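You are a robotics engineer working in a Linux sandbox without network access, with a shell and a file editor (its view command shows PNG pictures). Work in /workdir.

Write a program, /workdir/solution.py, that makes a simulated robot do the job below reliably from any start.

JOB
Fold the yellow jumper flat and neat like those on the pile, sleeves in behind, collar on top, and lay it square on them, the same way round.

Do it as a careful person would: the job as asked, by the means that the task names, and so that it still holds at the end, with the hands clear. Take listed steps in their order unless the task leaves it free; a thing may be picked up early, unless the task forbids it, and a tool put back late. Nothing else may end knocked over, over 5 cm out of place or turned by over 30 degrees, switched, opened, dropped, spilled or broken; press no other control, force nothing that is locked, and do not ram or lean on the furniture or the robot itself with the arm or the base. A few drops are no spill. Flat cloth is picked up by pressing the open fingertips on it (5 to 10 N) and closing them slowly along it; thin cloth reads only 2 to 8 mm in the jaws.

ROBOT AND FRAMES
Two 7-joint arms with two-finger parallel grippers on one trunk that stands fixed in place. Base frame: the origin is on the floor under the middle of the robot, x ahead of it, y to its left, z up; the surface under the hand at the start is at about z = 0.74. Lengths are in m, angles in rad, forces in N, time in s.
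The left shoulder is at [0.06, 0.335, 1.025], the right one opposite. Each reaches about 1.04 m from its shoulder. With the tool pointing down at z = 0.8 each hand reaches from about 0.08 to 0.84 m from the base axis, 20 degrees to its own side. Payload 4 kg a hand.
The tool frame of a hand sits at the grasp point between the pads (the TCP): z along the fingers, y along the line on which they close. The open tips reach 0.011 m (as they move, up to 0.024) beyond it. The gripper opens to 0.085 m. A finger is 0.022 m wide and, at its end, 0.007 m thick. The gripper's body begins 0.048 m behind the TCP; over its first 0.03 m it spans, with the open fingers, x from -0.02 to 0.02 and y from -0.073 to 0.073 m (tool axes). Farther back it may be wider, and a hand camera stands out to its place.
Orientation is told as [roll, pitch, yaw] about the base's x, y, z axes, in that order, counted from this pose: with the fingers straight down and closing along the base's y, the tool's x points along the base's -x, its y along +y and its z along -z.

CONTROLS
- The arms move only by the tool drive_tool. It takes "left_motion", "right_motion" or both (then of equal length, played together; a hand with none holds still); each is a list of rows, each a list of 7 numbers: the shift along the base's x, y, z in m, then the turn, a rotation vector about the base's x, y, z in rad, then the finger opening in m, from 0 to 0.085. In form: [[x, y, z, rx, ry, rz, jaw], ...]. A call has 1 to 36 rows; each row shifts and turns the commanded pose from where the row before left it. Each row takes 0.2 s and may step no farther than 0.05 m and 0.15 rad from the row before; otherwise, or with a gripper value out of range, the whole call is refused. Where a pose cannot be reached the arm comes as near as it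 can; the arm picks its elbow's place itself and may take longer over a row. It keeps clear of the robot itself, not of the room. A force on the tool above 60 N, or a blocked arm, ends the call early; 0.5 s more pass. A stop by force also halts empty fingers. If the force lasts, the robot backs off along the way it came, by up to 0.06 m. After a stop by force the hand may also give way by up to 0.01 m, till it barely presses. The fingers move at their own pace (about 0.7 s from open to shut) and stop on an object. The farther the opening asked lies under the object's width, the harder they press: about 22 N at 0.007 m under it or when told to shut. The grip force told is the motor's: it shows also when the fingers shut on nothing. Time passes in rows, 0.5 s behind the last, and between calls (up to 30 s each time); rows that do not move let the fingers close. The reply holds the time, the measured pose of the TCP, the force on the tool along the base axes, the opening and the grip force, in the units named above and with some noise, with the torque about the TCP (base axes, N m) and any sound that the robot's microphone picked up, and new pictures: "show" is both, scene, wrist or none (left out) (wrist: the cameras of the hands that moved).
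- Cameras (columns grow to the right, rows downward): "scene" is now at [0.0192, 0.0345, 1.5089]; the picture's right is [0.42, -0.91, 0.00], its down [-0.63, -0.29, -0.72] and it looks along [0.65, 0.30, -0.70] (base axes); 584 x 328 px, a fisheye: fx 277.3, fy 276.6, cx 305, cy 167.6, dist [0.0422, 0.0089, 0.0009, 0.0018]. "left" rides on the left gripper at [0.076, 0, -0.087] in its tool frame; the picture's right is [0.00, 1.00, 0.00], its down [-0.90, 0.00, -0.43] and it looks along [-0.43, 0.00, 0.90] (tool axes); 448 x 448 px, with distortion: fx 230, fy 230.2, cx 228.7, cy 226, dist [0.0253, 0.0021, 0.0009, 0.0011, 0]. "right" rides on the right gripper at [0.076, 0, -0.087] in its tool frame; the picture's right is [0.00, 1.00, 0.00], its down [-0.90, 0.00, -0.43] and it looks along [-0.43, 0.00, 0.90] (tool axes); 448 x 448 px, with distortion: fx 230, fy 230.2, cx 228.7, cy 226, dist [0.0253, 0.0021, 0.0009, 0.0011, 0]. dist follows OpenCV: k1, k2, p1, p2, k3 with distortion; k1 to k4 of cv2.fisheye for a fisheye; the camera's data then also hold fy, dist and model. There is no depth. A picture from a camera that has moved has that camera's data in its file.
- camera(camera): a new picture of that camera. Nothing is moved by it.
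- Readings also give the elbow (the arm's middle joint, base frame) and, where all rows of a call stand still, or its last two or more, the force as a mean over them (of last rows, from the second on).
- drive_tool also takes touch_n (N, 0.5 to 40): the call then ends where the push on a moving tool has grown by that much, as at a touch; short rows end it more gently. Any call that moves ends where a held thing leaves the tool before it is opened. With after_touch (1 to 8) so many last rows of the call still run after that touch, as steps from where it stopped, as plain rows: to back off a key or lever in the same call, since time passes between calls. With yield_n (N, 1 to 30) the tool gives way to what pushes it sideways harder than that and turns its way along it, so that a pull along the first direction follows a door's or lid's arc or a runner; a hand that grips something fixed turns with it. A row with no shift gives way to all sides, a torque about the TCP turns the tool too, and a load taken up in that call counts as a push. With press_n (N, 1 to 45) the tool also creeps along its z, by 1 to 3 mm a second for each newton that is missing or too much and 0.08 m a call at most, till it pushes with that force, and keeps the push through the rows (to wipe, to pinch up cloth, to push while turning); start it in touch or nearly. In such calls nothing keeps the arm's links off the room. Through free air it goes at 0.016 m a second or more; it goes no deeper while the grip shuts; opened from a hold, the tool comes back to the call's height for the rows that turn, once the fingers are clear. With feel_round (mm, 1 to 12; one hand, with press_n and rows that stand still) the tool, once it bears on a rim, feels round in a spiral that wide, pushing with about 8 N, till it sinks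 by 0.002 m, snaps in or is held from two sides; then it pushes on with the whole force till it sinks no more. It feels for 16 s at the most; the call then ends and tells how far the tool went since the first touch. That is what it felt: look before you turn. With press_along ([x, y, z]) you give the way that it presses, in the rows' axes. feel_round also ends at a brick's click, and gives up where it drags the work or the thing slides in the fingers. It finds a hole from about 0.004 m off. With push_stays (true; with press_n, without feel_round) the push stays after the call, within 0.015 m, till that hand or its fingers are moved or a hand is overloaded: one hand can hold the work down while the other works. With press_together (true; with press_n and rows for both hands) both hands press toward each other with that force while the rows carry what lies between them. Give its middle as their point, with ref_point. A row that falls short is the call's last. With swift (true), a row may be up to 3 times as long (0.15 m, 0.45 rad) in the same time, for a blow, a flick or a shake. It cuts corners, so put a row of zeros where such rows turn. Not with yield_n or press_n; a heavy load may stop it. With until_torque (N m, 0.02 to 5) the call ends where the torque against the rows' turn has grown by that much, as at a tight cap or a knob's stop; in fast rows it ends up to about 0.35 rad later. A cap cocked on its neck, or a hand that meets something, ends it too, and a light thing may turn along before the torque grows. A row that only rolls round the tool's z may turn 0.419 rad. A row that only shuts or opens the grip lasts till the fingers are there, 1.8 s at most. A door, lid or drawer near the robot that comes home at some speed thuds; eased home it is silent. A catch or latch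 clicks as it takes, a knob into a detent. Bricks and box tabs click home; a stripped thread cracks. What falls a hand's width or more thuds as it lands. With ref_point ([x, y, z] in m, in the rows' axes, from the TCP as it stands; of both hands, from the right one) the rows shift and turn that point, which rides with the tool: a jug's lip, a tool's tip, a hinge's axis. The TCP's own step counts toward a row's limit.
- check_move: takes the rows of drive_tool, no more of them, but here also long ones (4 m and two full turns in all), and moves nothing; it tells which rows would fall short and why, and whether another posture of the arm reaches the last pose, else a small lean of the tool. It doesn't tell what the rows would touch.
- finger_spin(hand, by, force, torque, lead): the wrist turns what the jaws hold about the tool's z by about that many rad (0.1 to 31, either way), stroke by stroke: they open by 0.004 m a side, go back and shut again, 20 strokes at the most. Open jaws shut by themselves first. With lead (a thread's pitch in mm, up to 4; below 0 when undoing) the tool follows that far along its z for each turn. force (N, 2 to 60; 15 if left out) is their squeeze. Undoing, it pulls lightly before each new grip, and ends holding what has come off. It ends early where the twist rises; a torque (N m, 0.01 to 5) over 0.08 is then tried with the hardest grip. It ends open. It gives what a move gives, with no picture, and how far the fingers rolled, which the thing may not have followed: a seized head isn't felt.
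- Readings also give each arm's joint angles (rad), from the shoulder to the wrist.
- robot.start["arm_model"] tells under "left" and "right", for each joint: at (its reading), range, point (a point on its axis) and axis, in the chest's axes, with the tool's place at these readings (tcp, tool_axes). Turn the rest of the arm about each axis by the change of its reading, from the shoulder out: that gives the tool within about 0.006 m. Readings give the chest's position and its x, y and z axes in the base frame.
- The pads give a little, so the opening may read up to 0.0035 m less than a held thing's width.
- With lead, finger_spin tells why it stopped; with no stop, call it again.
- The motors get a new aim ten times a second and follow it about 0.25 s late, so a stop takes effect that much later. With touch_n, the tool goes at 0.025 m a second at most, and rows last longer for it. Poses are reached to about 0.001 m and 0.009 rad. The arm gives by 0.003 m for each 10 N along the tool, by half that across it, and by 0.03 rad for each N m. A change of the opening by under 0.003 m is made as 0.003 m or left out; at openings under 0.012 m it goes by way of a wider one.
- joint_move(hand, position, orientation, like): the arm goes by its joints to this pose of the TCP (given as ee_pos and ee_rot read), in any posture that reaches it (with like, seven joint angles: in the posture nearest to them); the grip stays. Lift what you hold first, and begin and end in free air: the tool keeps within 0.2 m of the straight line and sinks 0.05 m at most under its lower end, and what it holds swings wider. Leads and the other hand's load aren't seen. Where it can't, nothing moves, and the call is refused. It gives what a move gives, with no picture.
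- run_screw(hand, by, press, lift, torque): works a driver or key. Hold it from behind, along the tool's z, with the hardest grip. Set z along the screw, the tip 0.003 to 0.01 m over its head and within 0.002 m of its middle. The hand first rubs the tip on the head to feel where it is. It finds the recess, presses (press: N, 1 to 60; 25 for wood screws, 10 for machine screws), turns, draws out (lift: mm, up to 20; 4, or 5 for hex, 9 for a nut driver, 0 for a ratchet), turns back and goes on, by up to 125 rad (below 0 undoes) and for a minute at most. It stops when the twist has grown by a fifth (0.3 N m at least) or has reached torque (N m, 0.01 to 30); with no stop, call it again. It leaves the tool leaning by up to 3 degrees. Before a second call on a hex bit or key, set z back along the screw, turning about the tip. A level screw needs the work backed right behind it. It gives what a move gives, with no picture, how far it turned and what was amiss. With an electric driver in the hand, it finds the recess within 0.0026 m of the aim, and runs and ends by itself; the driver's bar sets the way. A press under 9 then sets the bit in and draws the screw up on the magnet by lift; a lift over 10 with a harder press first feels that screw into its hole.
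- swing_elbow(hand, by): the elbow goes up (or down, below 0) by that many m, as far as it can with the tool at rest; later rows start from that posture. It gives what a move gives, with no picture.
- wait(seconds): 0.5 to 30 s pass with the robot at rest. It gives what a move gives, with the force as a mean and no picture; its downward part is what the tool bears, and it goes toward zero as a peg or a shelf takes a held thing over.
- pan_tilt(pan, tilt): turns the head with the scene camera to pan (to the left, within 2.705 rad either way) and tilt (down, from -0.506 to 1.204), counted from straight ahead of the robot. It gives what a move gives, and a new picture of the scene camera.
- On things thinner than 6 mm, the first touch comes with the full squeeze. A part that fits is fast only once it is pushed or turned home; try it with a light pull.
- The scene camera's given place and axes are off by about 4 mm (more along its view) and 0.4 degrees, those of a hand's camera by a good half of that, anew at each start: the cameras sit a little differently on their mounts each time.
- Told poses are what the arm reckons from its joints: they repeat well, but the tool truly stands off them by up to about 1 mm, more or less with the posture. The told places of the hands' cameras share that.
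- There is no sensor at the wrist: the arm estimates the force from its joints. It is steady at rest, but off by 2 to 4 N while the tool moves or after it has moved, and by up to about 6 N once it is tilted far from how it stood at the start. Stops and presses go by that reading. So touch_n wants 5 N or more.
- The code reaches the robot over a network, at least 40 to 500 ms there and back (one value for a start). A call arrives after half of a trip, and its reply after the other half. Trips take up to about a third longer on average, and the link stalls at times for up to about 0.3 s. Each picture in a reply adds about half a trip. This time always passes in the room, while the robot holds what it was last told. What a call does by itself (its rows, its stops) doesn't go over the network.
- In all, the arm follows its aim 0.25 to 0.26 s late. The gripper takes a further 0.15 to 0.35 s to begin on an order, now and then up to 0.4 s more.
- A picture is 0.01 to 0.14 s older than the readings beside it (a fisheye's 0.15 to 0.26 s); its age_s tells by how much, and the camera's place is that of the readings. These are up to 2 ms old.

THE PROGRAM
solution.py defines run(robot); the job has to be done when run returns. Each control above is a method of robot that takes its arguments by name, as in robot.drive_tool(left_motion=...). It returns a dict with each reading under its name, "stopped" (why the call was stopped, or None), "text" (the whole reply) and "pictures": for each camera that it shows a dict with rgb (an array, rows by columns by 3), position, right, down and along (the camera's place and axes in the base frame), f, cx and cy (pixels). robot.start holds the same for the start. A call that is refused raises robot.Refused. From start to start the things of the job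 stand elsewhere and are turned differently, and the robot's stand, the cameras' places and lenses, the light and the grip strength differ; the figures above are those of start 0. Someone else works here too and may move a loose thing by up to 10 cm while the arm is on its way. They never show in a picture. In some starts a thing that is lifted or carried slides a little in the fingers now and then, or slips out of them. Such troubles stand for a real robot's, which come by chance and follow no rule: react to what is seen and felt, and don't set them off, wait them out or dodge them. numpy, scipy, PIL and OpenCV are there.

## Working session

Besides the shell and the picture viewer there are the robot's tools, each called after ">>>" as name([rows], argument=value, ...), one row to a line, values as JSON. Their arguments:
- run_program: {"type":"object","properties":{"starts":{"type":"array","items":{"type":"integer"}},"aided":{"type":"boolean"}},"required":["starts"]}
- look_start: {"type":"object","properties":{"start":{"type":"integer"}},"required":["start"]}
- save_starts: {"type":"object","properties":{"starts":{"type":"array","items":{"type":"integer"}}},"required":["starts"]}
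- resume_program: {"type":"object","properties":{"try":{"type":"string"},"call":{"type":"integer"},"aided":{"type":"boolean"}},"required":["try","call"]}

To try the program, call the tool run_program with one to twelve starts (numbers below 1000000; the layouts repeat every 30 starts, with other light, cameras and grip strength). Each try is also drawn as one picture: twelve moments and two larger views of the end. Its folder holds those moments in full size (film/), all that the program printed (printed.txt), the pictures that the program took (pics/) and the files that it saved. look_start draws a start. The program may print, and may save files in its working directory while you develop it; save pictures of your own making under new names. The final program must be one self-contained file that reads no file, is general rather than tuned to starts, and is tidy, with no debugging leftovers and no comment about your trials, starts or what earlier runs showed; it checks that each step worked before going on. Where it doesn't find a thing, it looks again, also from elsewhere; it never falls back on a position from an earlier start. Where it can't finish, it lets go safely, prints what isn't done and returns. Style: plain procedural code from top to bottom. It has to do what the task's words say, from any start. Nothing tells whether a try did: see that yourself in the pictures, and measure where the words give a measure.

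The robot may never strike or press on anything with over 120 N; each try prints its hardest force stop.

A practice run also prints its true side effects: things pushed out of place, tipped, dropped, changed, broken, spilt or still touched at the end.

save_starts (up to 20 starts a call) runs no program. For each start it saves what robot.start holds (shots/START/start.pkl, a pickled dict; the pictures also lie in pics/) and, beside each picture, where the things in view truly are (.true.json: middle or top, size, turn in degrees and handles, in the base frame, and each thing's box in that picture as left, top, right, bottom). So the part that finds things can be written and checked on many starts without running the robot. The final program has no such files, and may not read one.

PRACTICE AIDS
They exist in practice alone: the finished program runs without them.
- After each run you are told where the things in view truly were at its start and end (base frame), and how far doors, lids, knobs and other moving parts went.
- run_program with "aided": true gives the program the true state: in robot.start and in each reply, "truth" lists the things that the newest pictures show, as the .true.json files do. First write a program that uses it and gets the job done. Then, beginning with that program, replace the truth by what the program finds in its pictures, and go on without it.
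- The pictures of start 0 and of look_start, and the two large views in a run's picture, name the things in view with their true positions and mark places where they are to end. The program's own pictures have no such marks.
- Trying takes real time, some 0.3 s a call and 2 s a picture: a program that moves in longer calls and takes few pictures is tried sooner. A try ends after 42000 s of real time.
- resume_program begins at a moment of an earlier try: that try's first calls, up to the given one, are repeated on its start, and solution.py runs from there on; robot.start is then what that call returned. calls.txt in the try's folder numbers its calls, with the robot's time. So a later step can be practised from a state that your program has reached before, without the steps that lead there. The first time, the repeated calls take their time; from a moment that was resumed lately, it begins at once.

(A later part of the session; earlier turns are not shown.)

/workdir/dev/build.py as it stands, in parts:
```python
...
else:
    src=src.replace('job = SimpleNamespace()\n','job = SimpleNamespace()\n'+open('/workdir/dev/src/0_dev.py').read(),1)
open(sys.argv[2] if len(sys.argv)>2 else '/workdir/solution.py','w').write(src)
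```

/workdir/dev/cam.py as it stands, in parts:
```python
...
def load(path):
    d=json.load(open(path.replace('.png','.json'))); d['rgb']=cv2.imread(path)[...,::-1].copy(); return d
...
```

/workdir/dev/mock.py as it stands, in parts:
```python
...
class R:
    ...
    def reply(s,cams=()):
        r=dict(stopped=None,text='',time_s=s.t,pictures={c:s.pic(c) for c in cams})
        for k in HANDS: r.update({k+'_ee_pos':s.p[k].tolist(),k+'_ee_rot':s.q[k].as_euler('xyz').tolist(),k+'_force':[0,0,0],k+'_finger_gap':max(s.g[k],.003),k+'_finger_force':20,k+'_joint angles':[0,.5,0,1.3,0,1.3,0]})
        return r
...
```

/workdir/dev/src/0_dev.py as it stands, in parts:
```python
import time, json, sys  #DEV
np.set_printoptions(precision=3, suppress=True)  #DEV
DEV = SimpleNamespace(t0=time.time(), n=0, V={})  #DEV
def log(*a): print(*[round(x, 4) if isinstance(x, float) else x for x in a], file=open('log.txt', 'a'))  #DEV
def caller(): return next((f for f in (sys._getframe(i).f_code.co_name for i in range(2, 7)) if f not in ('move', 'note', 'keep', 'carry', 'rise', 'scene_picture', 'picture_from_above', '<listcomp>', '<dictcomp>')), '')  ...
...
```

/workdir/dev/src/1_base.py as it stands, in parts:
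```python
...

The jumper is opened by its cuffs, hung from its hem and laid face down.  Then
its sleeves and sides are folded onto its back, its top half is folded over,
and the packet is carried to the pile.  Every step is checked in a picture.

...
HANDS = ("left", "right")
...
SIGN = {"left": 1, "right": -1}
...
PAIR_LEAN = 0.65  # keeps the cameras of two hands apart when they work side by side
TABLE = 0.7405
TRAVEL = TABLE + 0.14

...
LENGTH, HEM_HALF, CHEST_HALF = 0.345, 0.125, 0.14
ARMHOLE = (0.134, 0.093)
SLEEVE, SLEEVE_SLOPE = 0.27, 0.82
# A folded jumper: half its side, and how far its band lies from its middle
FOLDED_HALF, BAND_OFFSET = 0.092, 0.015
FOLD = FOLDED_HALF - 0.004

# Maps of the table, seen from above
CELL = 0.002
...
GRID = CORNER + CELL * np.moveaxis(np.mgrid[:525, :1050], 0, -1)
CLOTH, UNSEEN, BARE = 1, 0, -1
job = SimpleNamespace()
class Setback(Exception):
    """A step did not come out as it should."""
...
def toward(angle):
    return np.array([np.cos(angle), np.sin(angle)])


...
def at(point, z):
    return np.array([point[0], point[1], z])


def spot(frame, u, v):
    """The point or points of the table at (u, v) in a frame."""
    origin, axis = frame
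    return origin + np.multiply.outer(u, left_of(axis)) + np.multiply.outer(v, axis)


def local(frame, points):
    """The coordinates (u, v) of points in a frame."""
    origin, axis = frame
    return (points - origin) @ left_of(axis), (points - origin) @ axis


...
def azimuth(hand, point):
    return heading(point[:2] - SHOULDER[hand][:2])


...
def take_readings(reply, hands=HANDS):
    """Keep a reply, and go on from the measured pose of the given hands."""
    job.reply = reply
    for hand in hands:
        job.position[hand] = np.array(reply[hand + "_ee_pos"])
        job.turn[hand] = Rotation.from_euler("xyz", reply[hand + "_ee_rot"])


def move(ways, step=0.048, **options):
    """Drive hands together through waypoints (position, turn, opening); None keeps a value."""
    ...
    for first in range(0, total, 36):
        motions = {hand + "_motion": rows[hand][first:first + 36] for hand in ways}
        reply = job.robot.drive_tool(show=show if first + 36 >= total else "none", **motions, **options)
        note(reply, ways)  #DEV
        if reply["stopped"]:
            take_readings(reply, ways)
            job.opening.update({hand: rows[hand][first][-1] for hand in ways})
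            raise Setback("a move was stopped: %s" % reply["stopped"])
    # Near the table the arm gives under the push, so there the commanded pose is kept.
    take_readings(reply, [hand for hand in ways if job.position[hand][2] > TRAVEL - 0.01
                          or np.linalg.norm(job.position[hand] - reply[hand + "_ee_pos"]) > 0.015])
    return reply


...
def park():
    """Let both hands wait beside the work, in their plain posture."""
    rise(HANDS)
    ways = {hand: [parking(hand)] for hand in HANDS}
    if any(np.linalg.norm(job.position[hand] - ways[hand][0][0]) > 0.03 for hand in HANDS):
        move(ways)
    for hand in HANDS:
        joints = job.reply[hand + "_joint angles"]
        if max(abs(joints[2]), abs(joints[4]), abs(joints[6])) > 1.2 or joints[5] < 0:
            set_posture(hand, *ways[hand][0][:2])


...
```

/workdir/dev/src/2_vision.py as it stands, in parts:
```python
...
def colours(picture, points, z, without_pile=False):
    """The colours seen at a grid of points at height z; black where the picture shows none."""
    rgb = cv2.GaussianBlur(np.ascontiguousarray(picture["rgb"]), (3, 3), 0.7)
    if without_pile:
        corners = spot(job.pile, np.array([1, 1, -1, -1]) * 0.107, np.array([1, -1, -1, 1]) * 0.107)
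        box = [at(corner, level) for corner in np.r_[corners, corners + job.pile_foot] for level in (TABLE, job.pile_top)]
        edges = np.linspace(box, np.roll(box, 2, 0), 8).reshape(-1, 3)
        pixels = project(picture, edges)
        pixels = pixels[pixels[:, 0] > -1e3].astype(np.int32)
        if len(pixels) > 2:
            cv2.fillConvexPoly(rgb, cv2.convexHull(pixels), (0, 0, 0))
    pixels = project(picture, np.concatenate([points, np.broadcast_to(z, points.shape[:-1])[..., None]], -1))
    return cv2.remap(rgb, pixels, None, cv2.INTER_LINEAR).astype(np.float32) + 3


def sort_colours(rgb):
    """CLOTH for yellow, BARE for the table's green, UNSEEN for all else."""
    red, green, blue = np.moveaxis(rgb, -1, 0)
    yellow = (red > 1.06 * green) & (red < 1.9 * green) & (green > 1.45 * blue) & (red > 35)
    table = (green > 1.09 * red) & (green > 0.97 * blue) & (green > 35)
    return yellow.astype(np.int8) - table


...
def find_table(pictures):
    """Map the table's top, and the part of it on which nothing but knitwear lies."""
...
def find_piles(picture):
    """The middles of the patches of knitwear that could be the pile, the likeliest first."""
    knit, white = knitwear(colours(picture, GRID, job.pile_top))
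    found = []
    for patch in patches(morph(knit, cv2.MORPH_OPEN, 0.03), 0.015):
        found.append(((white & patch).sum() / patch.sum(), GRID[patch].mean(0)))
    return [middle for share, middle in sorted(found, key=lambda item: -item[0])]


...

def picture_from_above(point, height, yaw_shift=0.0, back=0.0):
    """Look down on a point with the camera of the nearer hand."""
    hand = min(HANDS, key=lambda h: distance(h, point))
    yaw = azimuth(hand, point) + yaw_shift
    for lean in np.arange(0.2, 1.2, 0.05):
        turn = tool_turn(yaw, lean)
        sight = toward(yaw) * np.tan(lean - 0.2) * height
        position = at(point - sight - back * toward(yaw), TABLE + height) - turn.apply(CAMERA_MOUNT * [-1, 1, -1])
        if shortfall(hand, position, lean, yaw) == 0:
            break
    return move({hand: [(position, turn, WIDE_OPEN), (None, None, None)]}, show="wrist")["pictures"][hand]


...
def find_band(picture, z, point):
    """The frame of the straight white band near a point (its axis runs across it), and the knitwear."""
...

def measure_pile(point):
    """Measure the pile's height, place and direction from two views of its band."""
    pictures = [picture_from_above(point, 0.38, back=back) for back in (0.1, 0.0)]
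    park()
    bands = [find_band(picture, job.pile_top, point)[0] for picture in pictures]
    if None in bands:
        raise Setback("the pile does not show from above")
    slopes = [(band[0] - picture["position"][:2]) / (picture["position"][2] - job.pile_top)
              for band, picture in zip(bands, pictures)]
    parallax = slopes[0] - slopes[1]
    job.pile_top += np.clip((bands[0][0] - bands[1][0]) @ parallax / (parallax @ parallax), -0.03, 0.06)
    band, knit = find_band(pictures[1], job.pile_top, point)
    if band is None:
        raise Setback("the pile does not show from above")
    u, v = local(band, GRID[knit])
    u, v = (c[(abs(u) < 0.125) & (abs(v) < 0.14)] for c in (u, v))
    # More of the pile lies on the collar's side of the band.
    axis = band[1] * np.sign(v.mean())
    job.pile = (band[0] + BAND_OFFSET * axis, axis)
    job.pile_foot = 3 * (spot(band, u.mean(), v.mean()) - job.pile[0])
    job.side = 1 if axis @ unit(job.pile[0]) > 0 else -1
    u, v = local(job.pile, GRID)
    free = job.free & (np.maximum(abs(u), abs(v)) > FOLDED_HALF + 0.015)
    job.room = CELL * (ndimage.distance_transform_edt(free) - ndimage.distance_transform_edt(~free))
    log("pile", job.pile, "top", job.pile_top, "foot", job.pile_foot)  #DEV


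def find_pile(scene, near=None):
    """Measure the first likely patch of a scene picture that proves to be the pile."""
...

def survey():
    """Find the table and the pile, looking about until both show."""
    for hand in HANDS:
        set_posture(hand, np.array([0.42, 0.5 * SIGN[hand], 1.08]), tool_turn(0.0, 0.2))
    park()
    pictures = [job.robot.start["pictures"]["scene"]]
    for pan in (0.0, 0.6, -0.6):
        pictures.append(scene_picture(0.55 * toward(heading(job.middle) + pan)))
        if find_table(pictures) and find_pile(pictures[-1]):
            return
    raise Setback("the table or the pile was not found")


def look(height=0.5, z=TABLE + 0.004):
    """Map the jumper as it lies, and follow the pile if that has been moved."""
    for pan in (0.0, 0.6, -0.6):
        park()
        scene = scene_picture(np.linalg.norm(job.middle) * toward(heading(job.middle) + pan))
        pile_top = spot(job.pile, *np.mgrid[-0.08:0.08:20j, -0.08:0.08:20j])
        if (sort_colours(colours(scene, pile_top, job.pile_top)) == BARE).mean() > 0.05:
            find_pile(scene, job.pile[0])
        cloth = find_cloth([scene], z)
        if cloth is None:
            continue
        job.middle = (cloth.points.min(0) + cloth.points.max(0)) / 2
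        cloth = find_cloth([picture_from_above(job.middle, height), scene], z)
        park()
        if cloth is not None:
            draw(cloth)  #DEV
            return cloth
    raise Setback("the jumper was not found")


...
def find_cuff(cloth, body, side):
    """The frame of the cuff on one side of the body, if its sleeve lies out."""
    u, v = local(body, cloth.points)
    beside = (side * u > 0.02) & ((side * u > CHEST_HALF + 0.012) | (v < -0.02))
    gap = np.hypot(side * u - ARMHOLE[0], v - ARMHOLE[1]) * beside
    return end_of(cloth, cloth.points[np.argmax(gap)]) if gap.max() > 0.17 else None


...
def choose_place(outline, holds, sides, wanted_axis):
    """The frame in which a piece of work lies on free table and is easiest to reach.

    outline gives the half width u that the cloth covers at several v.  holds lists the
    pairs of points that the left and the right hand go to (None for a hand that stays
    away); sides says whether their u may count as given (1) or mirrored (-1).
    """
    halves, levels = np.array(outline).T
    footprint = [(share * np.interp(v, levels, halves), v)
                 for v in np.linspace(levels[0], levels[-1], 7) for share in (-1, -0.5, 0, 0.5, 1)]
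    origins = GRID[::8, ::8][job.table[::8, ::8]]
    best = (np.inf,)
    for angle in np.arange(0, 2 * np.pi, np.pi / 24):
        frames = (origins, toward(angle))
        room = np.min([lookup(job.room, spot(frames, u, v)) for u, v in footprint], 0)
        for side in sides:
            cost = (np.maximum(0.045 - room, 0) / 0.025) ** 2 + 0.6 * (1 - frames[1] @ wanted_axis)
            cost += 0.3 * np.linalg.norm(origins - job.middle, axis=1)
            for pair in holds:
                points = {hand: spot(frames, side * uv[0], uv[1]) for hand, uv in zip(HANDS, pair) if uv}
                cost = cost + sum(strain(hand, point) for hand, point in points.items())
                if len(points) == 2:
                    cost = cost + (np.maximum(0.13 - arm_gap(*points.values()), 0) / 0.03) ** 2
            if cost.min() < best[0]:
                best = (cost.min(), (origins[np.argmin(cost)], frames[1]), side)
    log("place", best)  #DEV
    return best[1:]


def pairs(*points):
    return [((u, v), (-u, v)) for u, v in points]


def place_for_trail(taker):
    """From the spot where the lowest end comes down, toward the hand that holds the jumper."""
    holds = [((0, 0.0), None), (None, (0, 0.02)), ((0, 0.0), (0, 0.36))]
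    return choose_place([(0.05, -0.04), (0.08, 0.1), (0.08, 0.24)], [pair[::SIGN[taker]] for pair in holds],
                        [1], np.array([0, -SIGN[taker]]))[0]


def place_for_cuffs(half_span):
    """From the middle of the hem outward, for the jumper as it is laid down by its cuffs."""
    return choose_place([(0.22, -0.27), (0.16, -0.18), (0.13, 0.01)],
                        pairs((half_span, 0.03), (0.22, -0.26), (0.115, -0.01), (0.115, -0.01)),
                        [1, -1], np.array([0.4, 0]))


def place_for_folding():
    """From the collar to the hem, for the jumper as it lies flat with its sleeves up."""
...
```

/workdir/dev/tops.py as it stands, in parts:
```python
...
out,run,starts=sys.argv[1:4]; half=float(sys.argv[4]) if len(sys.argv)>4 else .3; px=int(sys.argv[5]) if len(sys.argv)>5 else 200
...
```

View /workdir/dev/o.png

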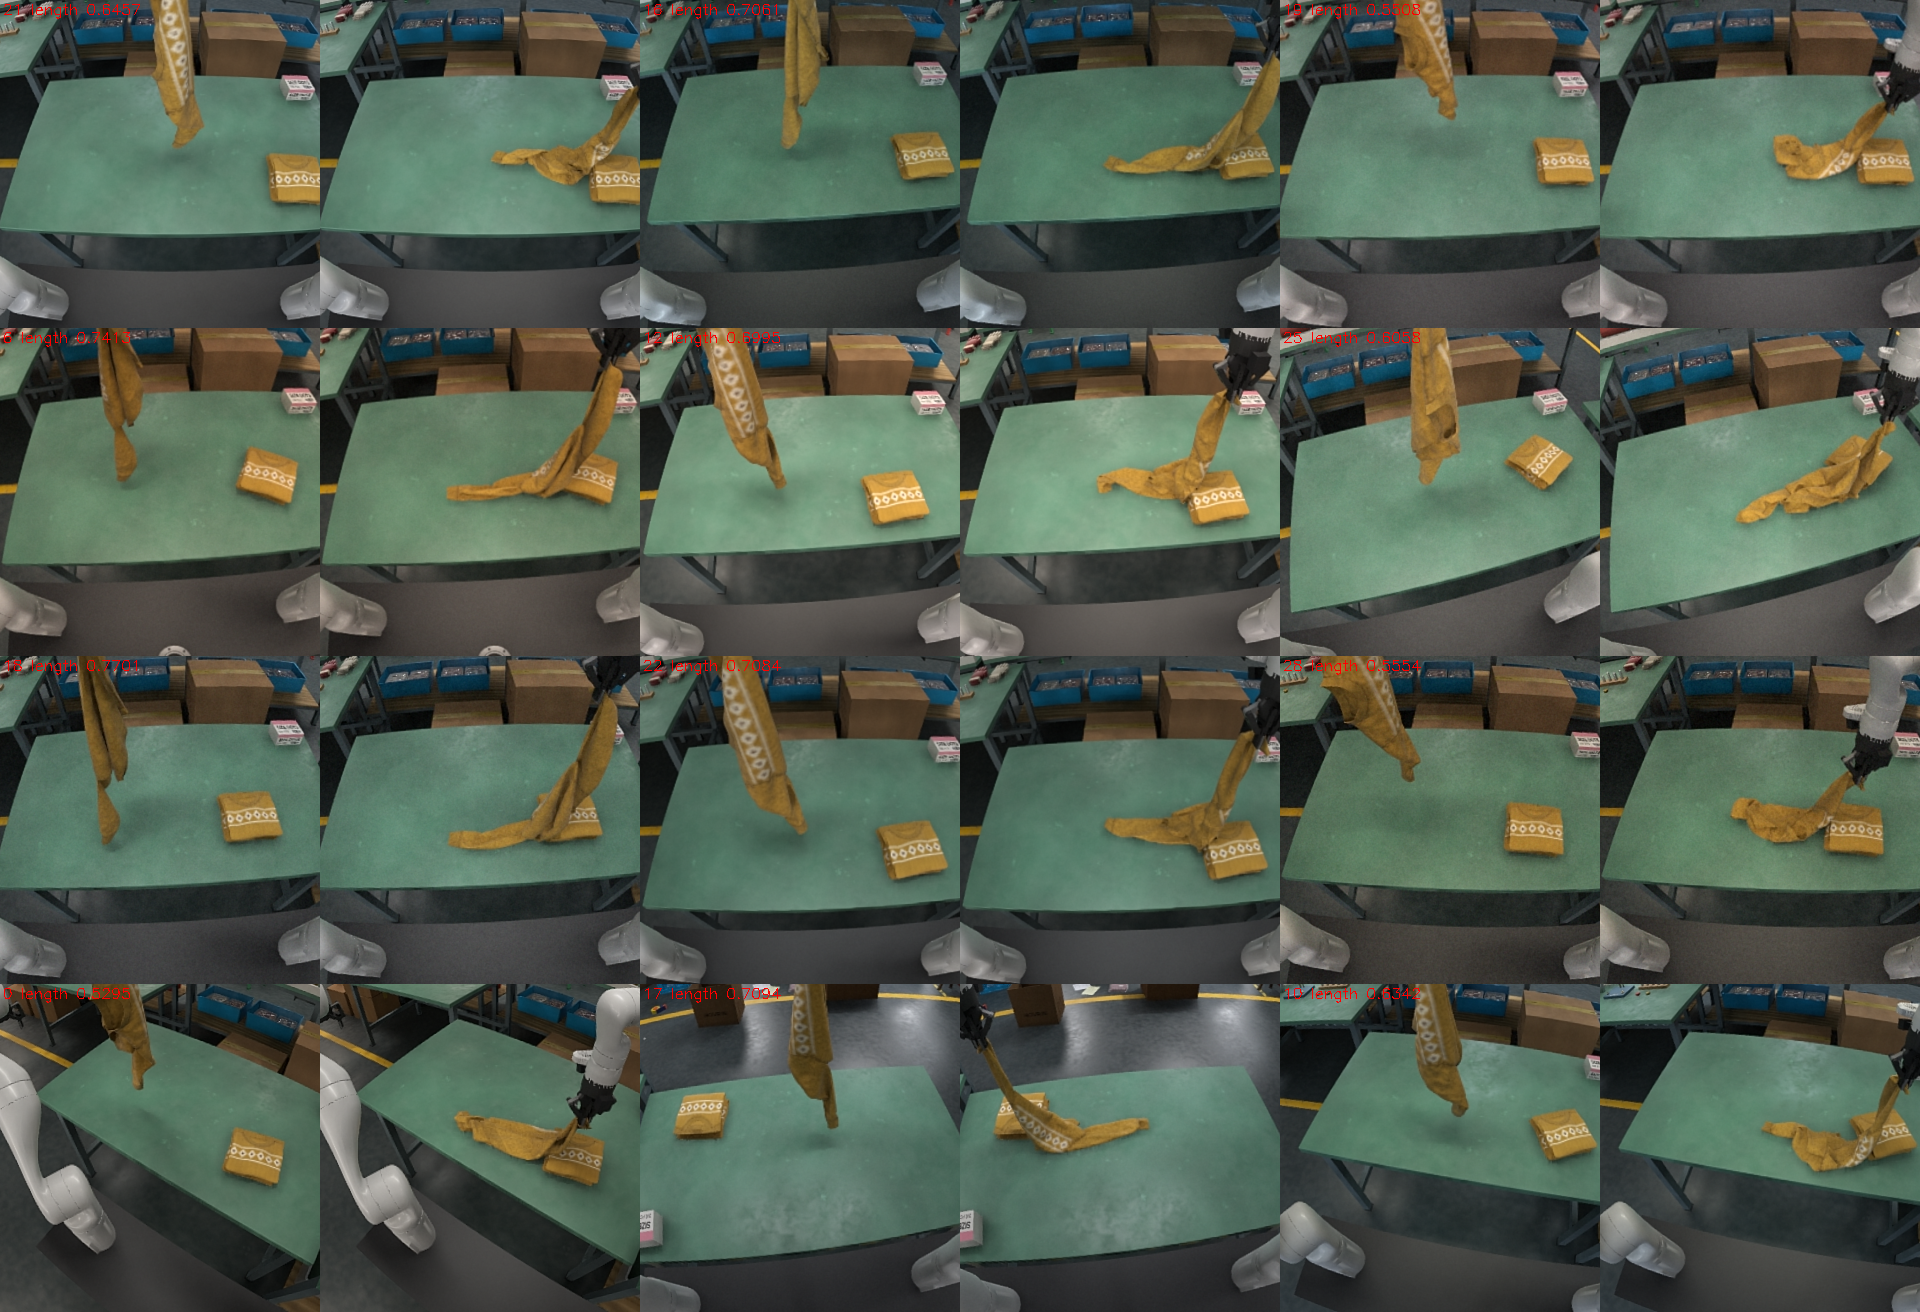

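```bash
cd /workdir; python3 - <<'E'
import re,pickle,numpy as np
for s in (21,16,19,6,12,25,22,28,0,17,10):
    L=open(f'runs/008_start{s}/log.txt').read().split('\n'); out=[]
    for i,l in enumerate(L):
        if l.startswith('shift') and L[i+1].startswith('caller'):
            g=lambda x:re.findall(r'\| (\w) \[([^\]]*)\] err (\S+) F\[([^\]]*)\] gap (\S+)',x)
            op=[x for x in L[:i] if x.startswith('caller')][-1]
            out.append('%d:'%float(g(op)[0][4].split('/')[0])+'+'.join('%s>%s'%(a[3].split(',')[2].strip(),b[4]) for a,b in zip(g(L[i+1]),g(L[i+2]))))
    print(s,' '.join(out))
m=pickle.load(open('shots/0/start.pkl','rb'))['arm_model']['left']
print([j['range'] for j in (m['joints'] if isinstance(m,dict) and 'joints' in m else m)])
E
python3 dev/tops.py dev/o.png 008 25,17,16,19,0 0.28 300 2:8
```

```text
21 60:10>5.3/38 60:5>5.3/38 36:7>3.0/4+2>0.0/31 36:7>2.3/38+1>0.0/29 35:6>4.2/6+1>0.0/30
16 60:5>6.5/11 60:9>4.3/7 60:7>5.3/22 35:4>6.8/4+1>4.3/3 31:6>1.9/22 32:7>2.8/5 31:5>2.8/5 32:5>4.3/22 36:4>1.5/22+-1>3.1/22 45:4>4.7/22+3>2.8/22
19 60:8>4.8/42 60:9>7.6/26 60:13>9.2/43 60:7>7.1/30 60:5>6.4/21 60:6>4.4/43 60:3>5.3/7 36:4>4.8/6+2>2.1/43 32:2>2.3/6 32:5>3.7/9 32:2>0.0/34
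6 60:8>6.1/11 36:5>3.0/22+6>6.8/2 36:0>0.0/18+4>0.8/22 35:4>2.7/22+8>6.5/10 35:3>1.9/22+8>3.0/22 36:0>0.0/18+5>1.5/22
12 60:6>5.6/16 60:8>6.5/10 36:4>3.2/22+3>4.3/5 32:4>3.6/8 31:8>2.3/21 32:3>2.3/3 32:3>4.0/4 36:3>3.6/3+2>2.3/22 44:5>2.9/5
25 60:7>5.9/32 60:4>4.5/39 59:13>6.4/28 60:4>3.9/40 60:5>3.6/40 60:8>6.7/17 35:3>1.7/39+2>2.5/40 36:5>4.8/10 31:3>3.6/11 31:1>2.8/7 32:3>2.8/4 36:3>2.8/4+4>2.0/40 45:0>2.5/40
22 60:10>5.7/26 60:5>3.9/37 36:4>2.1/37+3>0.0/30 35:2>0.0/30+5>1.6/36 35:4>2.1/37+5>1.6/37 35:0>2.9/11+2>2.1/37 32:7>3.6/8 31:9>3.9/12 32:4>3.1/10 32:8>3.1/8 36:8>3.1/37+6>3.6/37 44:4>2.1/36+3>0.0/30
28 60:7>6.8/20 60:11>8.2/13 60:8>8.5/14 60:6>7.1/15 60:7>6.8/17 60:6>5.1/23 36:2>3.1/23+2>3.1/22 36:4>1.7/23+3>4.8/5 32:2>4.4/6 32:6>3.1/4 31:2>3.1/3 31:5>4.4/4 36:1>3.7/2+5>6.5/8 45:5>0.0/18+4>2.4/22
0 60:2>8.4/14 60:10>6.4/12 60:1>4.8/22 36:2>3.6/3+2>0.0/18 35:3>2.7/21+0>1.2/22 32:9>2.7/4 32:2>4.8/5 32:3>0.0/18
17 60:4>5.1/25 60:7>3.5/38 36:2>3.2/38+3>2.9/38 32:3>3.2/6 32:10>2.9/16 32:5>2.9/4 32:5>4.0/9 36:7>2.4/37+3>1.9/38 45:8>2.9/38+10>1.6/38
10 60:6>5.3/28 60:6>4.1/41 36:2>1.7/41+5>3.6/5 32:2>1.9/5Traceback (most recent call last):
  File "<stdin>", line 11, in <module>
TypeError: string indices must be integers, not 'str'
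```

View /workdir/dev/o.png

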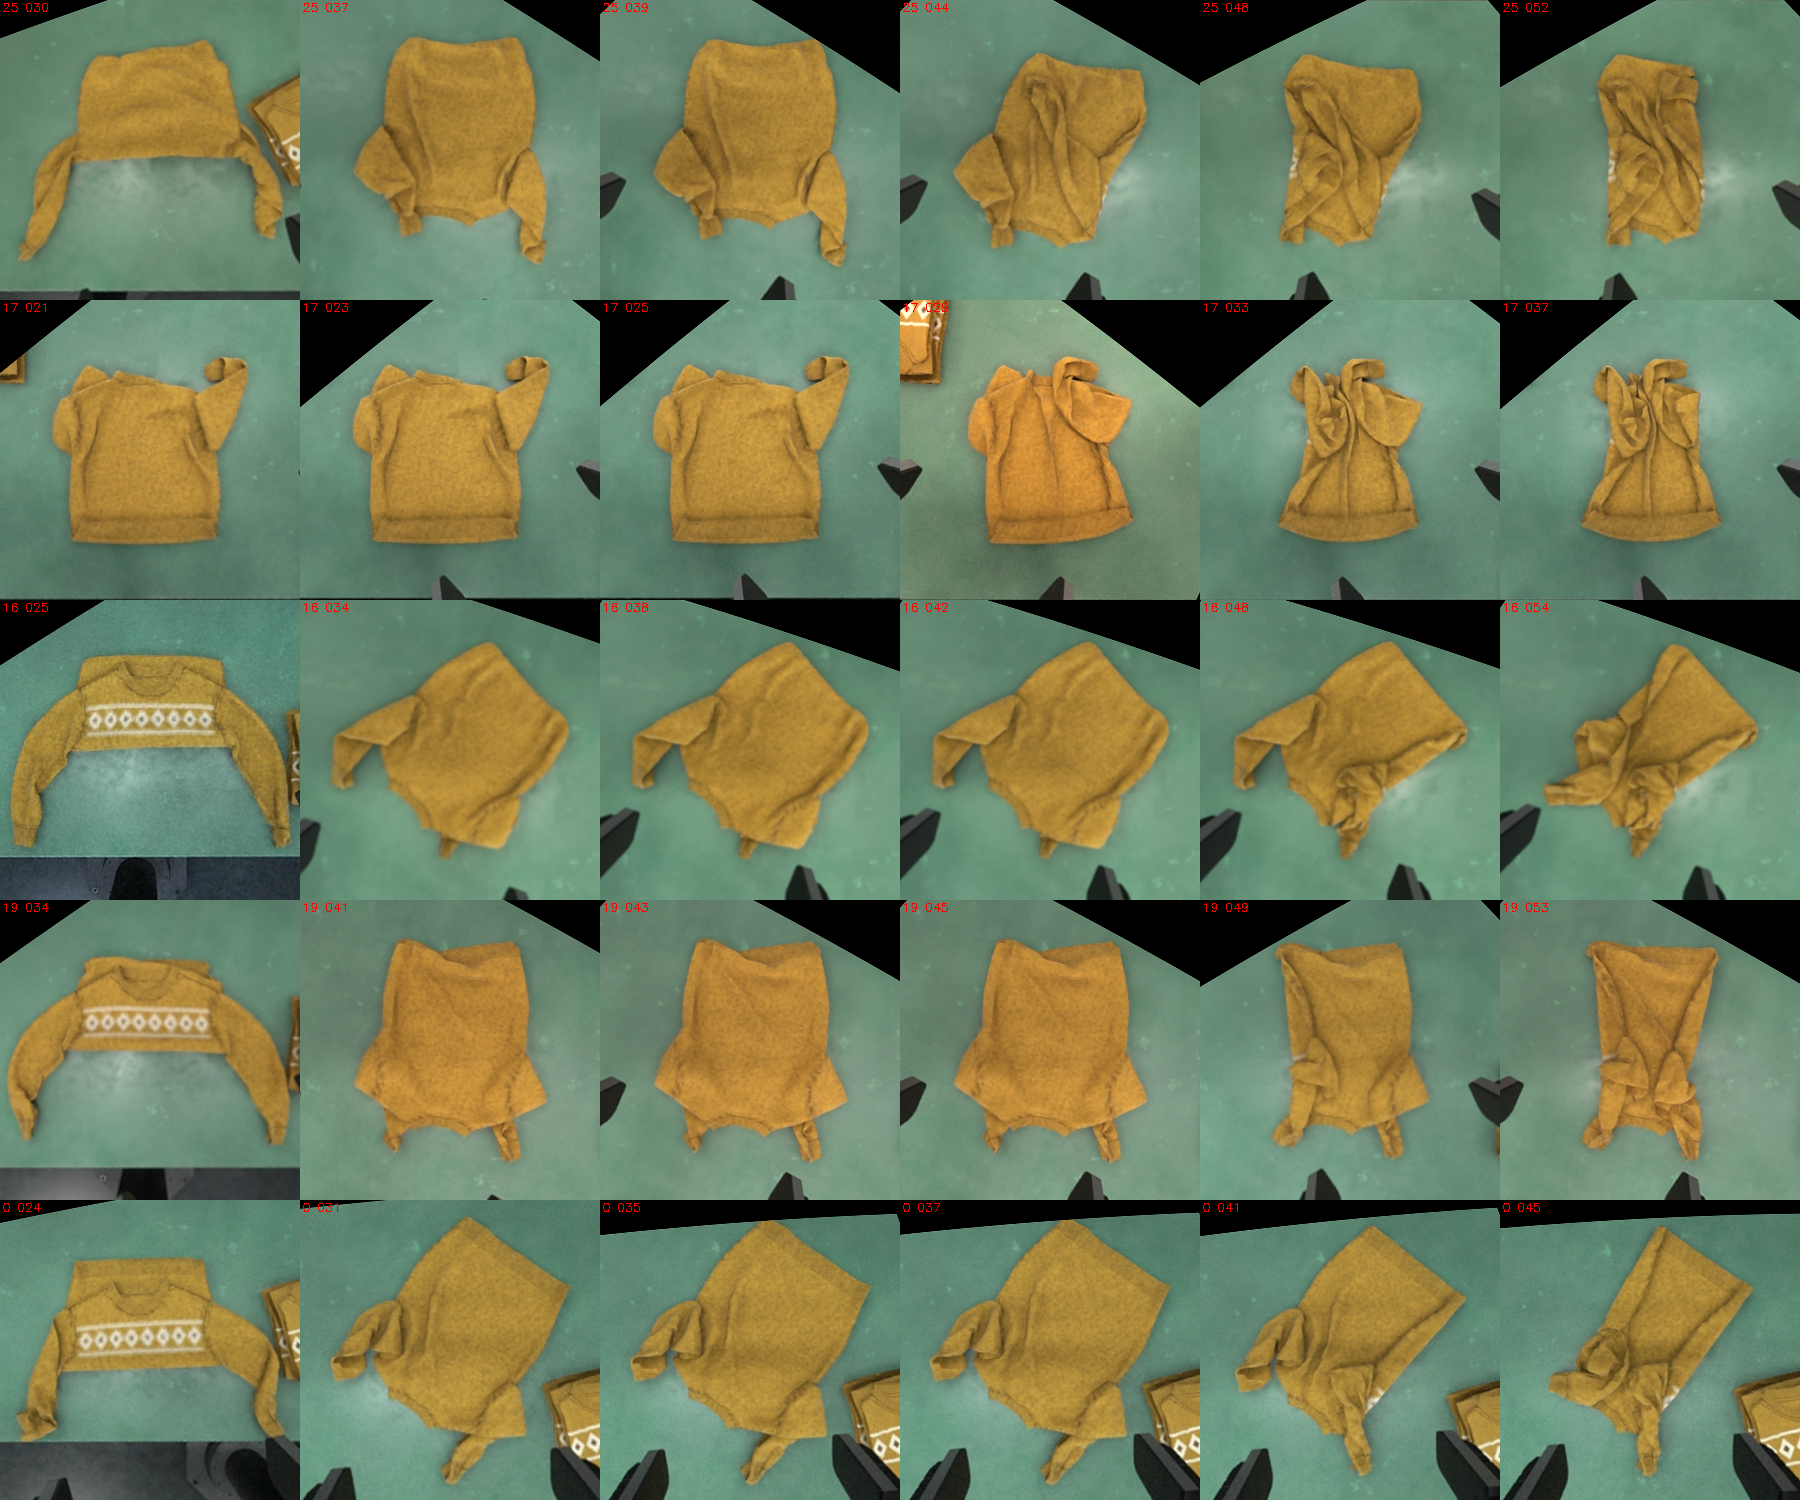

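```bash
cd /workdir; python3 - <<'E'
import pickle
m=pickle.load(open('shots/0/start.pkl','rb'))['arm_model']['left']
print({k:(v if k in('range','at') else '') for k,v in m.items()})
E
grep -h -B3 -A2 -m1 'gap 0.0' runs/008_start21/log.txt runs/008_start22/log.txt | cut -c1-230
```

```text
{'at': [-0.09146, 0.43668, 0.68522, 1.33588, -0.27175, 1.46363, -2.3815], 'range': [[-3.05433, 3.05433], [-2.19911, 2.19911], [-3.05433, 3.05433], [0.03491, 2.53073], [-3.05433, 3.05433], [-2.04204, 2.04204], [-3.05433, 3.05433]], 'point': '', 'axis': '', 'slides': '', 'tcp': '', 'tool_axes': ''}
  pic 018_caller_left
shift [-0.006 -0.   ] agreement 0.87641793
shift [-0.002  0.004] agreement 0.7684999
caller t=114.9 real=1011  | l [0.617 0.092 0.771] err 0.004 F[-1, 2, 7] gap 3.0/5 j[0.3, 0.9, -0.4, 1.5, 0.7, 0.6, -1.0] | r [ 0.622 -0.102  0.767] err 0.001 F[-2, 2, 2] gap 0.0/31 j[0.3, 0.9, -0.3, 1.5, 0.6, 0.6, -0.9]
caller t=116.1 real=1030  | l [0.615 0.093 0.779] err 0.001 F[0, 0, -1] gap 3.0/4 j[0.2, 0.9, -0.4, 1.5, 0.7, 0.7, -1.0] | r [ 0.623 -0.102  0.778] err 0.001 F[-1, 2, 0] gap 0.0/31 j[0.3, 0.9, -0.3, 1.5, 0.6, 0.6, -0.9]
  pic 019_caller_right
--
  pic 016_caller_left
shift [-0. -0.] agreement 0.90986574
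shift [ 0.002 -0.   ] agreement 0.7920218
caller t=106.4 real=933  | l [0.633 0.097 0.769] err 0.002 F[1, 0, 4] gap 2.1/37 j[0.2, 0.9, -0.3, 1.5, 0.6, 0.6, -0.7] | r [ 0.61  -0.1    0.768] err 0.001 F[0, 1, 3] gap 0.0/30 j[0.4, 0.9, -0.2, 1.5, 0.5, 0.6, -1.0]
caller t=108.2 real=956  | l [0.632 0.097 0.779] err 0.002 F[1, -1, -3] gap 2.1/37 j[0.2, 0.9, -0.3, 1.5, 0.5, 0.6, -0.7] | r [ 0.61  -0.099  0.779] err 0.001 F[1, 1, 0] gap 0.0/30 j[0.4, 0.9, -0.2, 1.5, 0.5, 0.6, -1.0]
  pic 017_caller_right
```

```bash
cd /workdir; cp -r dev/src dev/src_008; python3 - <<'E'
import re
p='dev/src/0_dev.py'; s=open(p).read()
s=re.sub(r"def caller\(\):.*\n","def caller(): return next((f.name for f in traceback.extract_stack()[::-1] if f.name not in ('caller', 'move', 'note', 'keep', 'carry', 'rise', 'scene_picture', 'picture_from_above', 'snap') and f.name[0] != '<'), '')  #DEV\n",s)
s=s.replace('import time, json, sys  #DEV','import time, json, sys, traceback  #DEV')
open(p,'w').write(s)

p='dev/src/1_base.py'; s=open(p).read()
s=s.replace('''The jumper is opened by its cuffs, hung from its hem and laid face down.  Then
its sleeves and sides are folded onto its back, its top half is folded over,
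and the packet is carried to the pile.  Every step is checked in a picture.''','''The jumper is hung from its cuffs, laid down doubled and opened out face down.
Then its sleeves and sides are folded onto its back, its top half is folded
over, and the packet is carried to the pile.  Every step is checked in a picture.''')
s=s.replace('''SLEEVE, SLEEVE_SLOPE = 0.27, 0.82
''','''CUFF = (0.315, 0.28)
''')
s=s.replace('''FOLD = FOLDED_HALF - 0.004
''','''PILE_TOP = TABLE + 0.051
FOLD = FOLDED_HALF - 0.002
''')
s=s.replace('''TABLE = 0.7405
''','''PRESS, GIVE = 8.0, 0.0003  # the push for a pinch, and how far the arm gives for each newton
TABLE = 0.7405
''')
s=s.replace('''    # Near the table the arm gives under the push, so there the commanded pose is kept.
    take_readings(reply, [hand for hand in ways if job.position[hand][2] > TRAVEL - 0.01
                          or np.linalg.norm(job.position[hand] - reply[hand + "_ee_pos"]) > 0.015])
    return reply
''','''    miss = {hand: np.linalg.norm(job.position[hand] - reply[hand + "_ee_pos"]) for hand in ways}
    # Near the table the arm gives under the push, so there the commanded pose is kept.
    take_readings(reply, [hand for hand in ways if job.position[hand][2] > TRAVEL - 0.01 or miss[hand] > 0.015])
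    if max(miss.values()) > 0.04:
        raise Setback("a hand did not get where it was sent")
    return reply
''')
s=s.replace('''    if any(np.linalg.norm(job.position[hand] - ways[hand][0][0]) > 0.03 for hand in HANDS):
        move(ways)
    for hand in HANDS:
        joints = job.reply[hand + "_joint angles"]
        if max(abs(joints[2]), abs(joints[4]), abs(joints[6])) > 1.2 or joints[5] < 0:
''','''
    def away(hand):
        return np.linalg.norm(job.position[hand] - ways[hand][0][0]) > 0.03

    try:
        if any(map(away, HANDS)):
            move(ways)
    except Setback as setback:
        print(setback)
    for hand in HANDS:
        joints = job.reply[hand + "_joint angles"]
        if away(hand) or max(abs(joints[2]), abs(joints[4]), abs(joints[6])) > 1.2 or joints[5] < 0:
''')
open(p,'w').write(s)

p='dev/src/2_vision.py'; s=open(p).read()
s=s.replace('''        corners = spot(job.pile, np.array([1, 1, -1, -1]) * 0.107, np.array([1, -1, -1, 1]) * 0.107)
        box = [at(corner, level) for corner in np.r_[corners, corners + job.pile_foot] for level in (TABLE, job.pile_top)]
''','''        corners = spot(job.pile, np.array([1, 1, -1, -1]) * 0.115, np.array([1, -1, -1, 1]) * 0.115)
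        box = [at(corner, level) for corner in corners for level in (TABLE, PILE_TOP)]
''')
s=s.replace('colours(picture, GRID, job.pile_top))\n    found','colours(picture, GRID, PILE_TOP))\n    found')
a=s.index('def measure_pile'); b=s.index('def survey')
s=s[:a]+'''def measure_pile(point):
    """Measure the pile's place and direction from above.  Returns whether it showed."""
    picture = picture_from_above(point, 0.38)
    park()
    band, knit = find_band(picture, PILE_TOP, point)
    if band is None:
        return False
    u, v = local(band, GRID[knit])
    # More of the pile lies on the collar's side of the band.
    axis = band[1] * np.sign(v[(abs(u) < 0.1) & (abs(v) < 0.125)].mean())
    job.pile = (band[0] + BAND_OFFSET * axis, axis)
    u, v = local(job.pile, GRID)
    free = job.free & (np.maximum(abs(u), abs(v)) > FOLDED_HALF + 0.015)
    job.room = CELL * (ndimage.distance_transform_edt(free) - ndimage.distance_transform_edt(~free))
    log("pile", job.pile)  #DEV
    return True


def follow_pile(scene):
    """Measure the pile again if a scene picture shows that it has been moved."""
    band, _ = find_band(scene, PILE_TOP, job.pile[0])
    top = spot(job.pile, *np.mgrid[-0.08:0.08:20j, -0.08:0.08:20j])
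    shifted = band is not None and np.linalg.norm(band[0] - spot(job.pile, 0, -BAND_OFFSET)) > 0.025
    if shifted or (sort_colours(colours(scene, top, PILE_TOP)) == BARE).mean() > 0.15:
        any(measure_pile(point) for point in find_piles(scene) if np.linalg.norm(point - job.pile[0]) < 0.16)


'''+s[b:]
s=s.replace('if find_table(pictures) and find_pile(pictures[-1]):','if find_table(pictures) and any(measure_pile(point) for point in find_piles(pictures[-1])):')
s=s.replace('''        pile_top = spot(job.pile, *np.mgrid[-0.08:0.08:20j, -0.08:0.08:20j])
        if (sort_colours(colours(scene, pile_top, job.pile_top)) == BARE).mean() > 0.05:
            find_pile(scene, job.pile[0])
''','''        follow_pile(scene)
''')
s=s.replace('def picture_from_above(point, height, yaw_shift=0.0, back=0.0):','def picture_from_above(point, height):').replace('yaw = azimuth(hand, point) + yaw_shift','yaw = azimuth(hand, point)').replace('at(point - sight - back * toward(yaw), TABLE + height)','at(point - sight, TABLE + height)')
s=s.replace('''    beside = (side * u > 0.02) & ((side * u > CHEST_HALF + 0.012) | (v < -0.02))
''','''    beside = side * u > CHEST_HALF + 0.012
''').replace('if gap.max() > 0.17 else None','if gap.max() > 0.15 else None')
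s=s.replace('for v in np.linspace(levels[0], levels[-1], 7) for share','for v in np.r_[levels, np.linspace(levels[0], levels[-1], 9)[1:-1]] for share')
a=s.index('def place_for_trail')
s=s[:a]+'''def place_for_trail(taker):
    """From the spot where the lowest end comes down, toward the hand that holds the jumper."""
    holds = [((0, 0.0), None), (None, (0, 0.02)), ((0, 0.02), (0, 0.34))]
    return choose_place([(0.05, -0.03), (0.07, 0.1), (0.1, 0.33)], [pair[::SIGN[taker]] for pair in holds],
                        [1], np.array([0, -SIGN[taker]]))[0]


def place_for_folding(side):
    """From the collar to the hem, for the jumper as it lies flat with its sleeves out."""
    outline = [(0.125, -0.06), (0.135, 0.04), (0.32, 0.25), (0.31, 0.29), (0.125, 0.3), (0.125, LENGTH)]
    return choose_place(outline, pairs((0.32, -0.08), CUFF, (0.1, -0.03), (0.1, 0.33), (0.066, 0.02), (0.075, 0.32)),
                        [side], job.pile[1])[0]


'''
open(p,'w').write(s)
E
cat dev/t1.py
```

```text
import sys,pickle,glob,json; sys.path.insert(0,'/workdir/dev')
from sol import *
import sol; sol.log=lambda *a:None
costs=[]
sol.log=lambda *a: costs.append(a[1][0]) if a[0]=='place' else None
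ims=[]
for i in range(30):
    s=pickle.load(open(f'/workdir/shots/{i}/start.pkl','rb')); P=s['pictures']
    t=json.load(open(glob.glob(f'/workdir/shots/{i}/pics/*scene.true.json')[0])); t=t['things'] if isinstance(t,dict) else t
    h=[x for x in t if x['name']=='yellow jumper'][0]; p=max([x for x in t if 'folded' in x['name']],key=lambda x:x['centre'][2])
    ok=find_table([P['scene']]); ax=toward(np.radians(p['yaw']+90)); job.pile_top=.791; job.middle=np.array(h['centre'][:2])
    job.pile=(np.array(p['centre'][:2]),ax); job.pile_foot=np.zeros(2); job.side=1 if ax[0]>0 else -1
    pl=np.linalg.norm(find_piles(P['scene'])[0]-job.pile[0])
    im=colours(P['scene'],GRID,TABLE).clip(0,255).astype(np.uint8); im[~job.table]//=3; im[job.table&~job.free]=(255,0,0)
    u,v=local(job.pile,GRID); free=job.table&(np.maximum(abs(u),abs(v))>.107); job.room=CELL*(ndimage.distance_transform_edt(free)-ndimage.distance_transform_edt(~free))
    costs.clear(); t0=time.time()
    def dr(f,pts,c): cv2.polylines(im,[np.array([((spot(f,*q)-CORNER)/CELL)[::-1] for q in pts]).astype(np.int32)],False,c,4)
    taker='left' if job.side>0 else 'right'
    ends = [((0, 0.0), None), (None, (0, 0.12)), ((0, 0.0), (0, 0.36))]
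    f=place_for_trail(taker); dr(f,[(0,0),(0,.36),(.03,.33)],(255,255,255))
    f,sd=place_for_cuffs(.32); dr(f,[(.21,-.26),(.125,-.2),(.125,0),(-.125,0),(-.125,-.2),(-.21,-.26)],(0,0,255))
    f,_=place_for_folding(); dr(f,[(.14,-.18),(.19,.05),(.125,.345),(-.125,.345),(-.19,.05),(-.14,-.18)],(255,0,255))
    print(i,round(pl,2),np.round(costs,1),end=' | '); im=cv2.resize(im[::-1,::-1],None,fx=.3,fy=.3,interpolation=cv2.INTER_AREA); cv2.putText(im,str(i),(3,14),0,.5,(255,255,0),1); ims.append(im)
print(time.time()-t0)
cv2.imwrite('/workdir/dev/a.png',np.vstack([np.hstack(ims[i:i+5]) for i in range(0,30,5)])[...,::-1])
```

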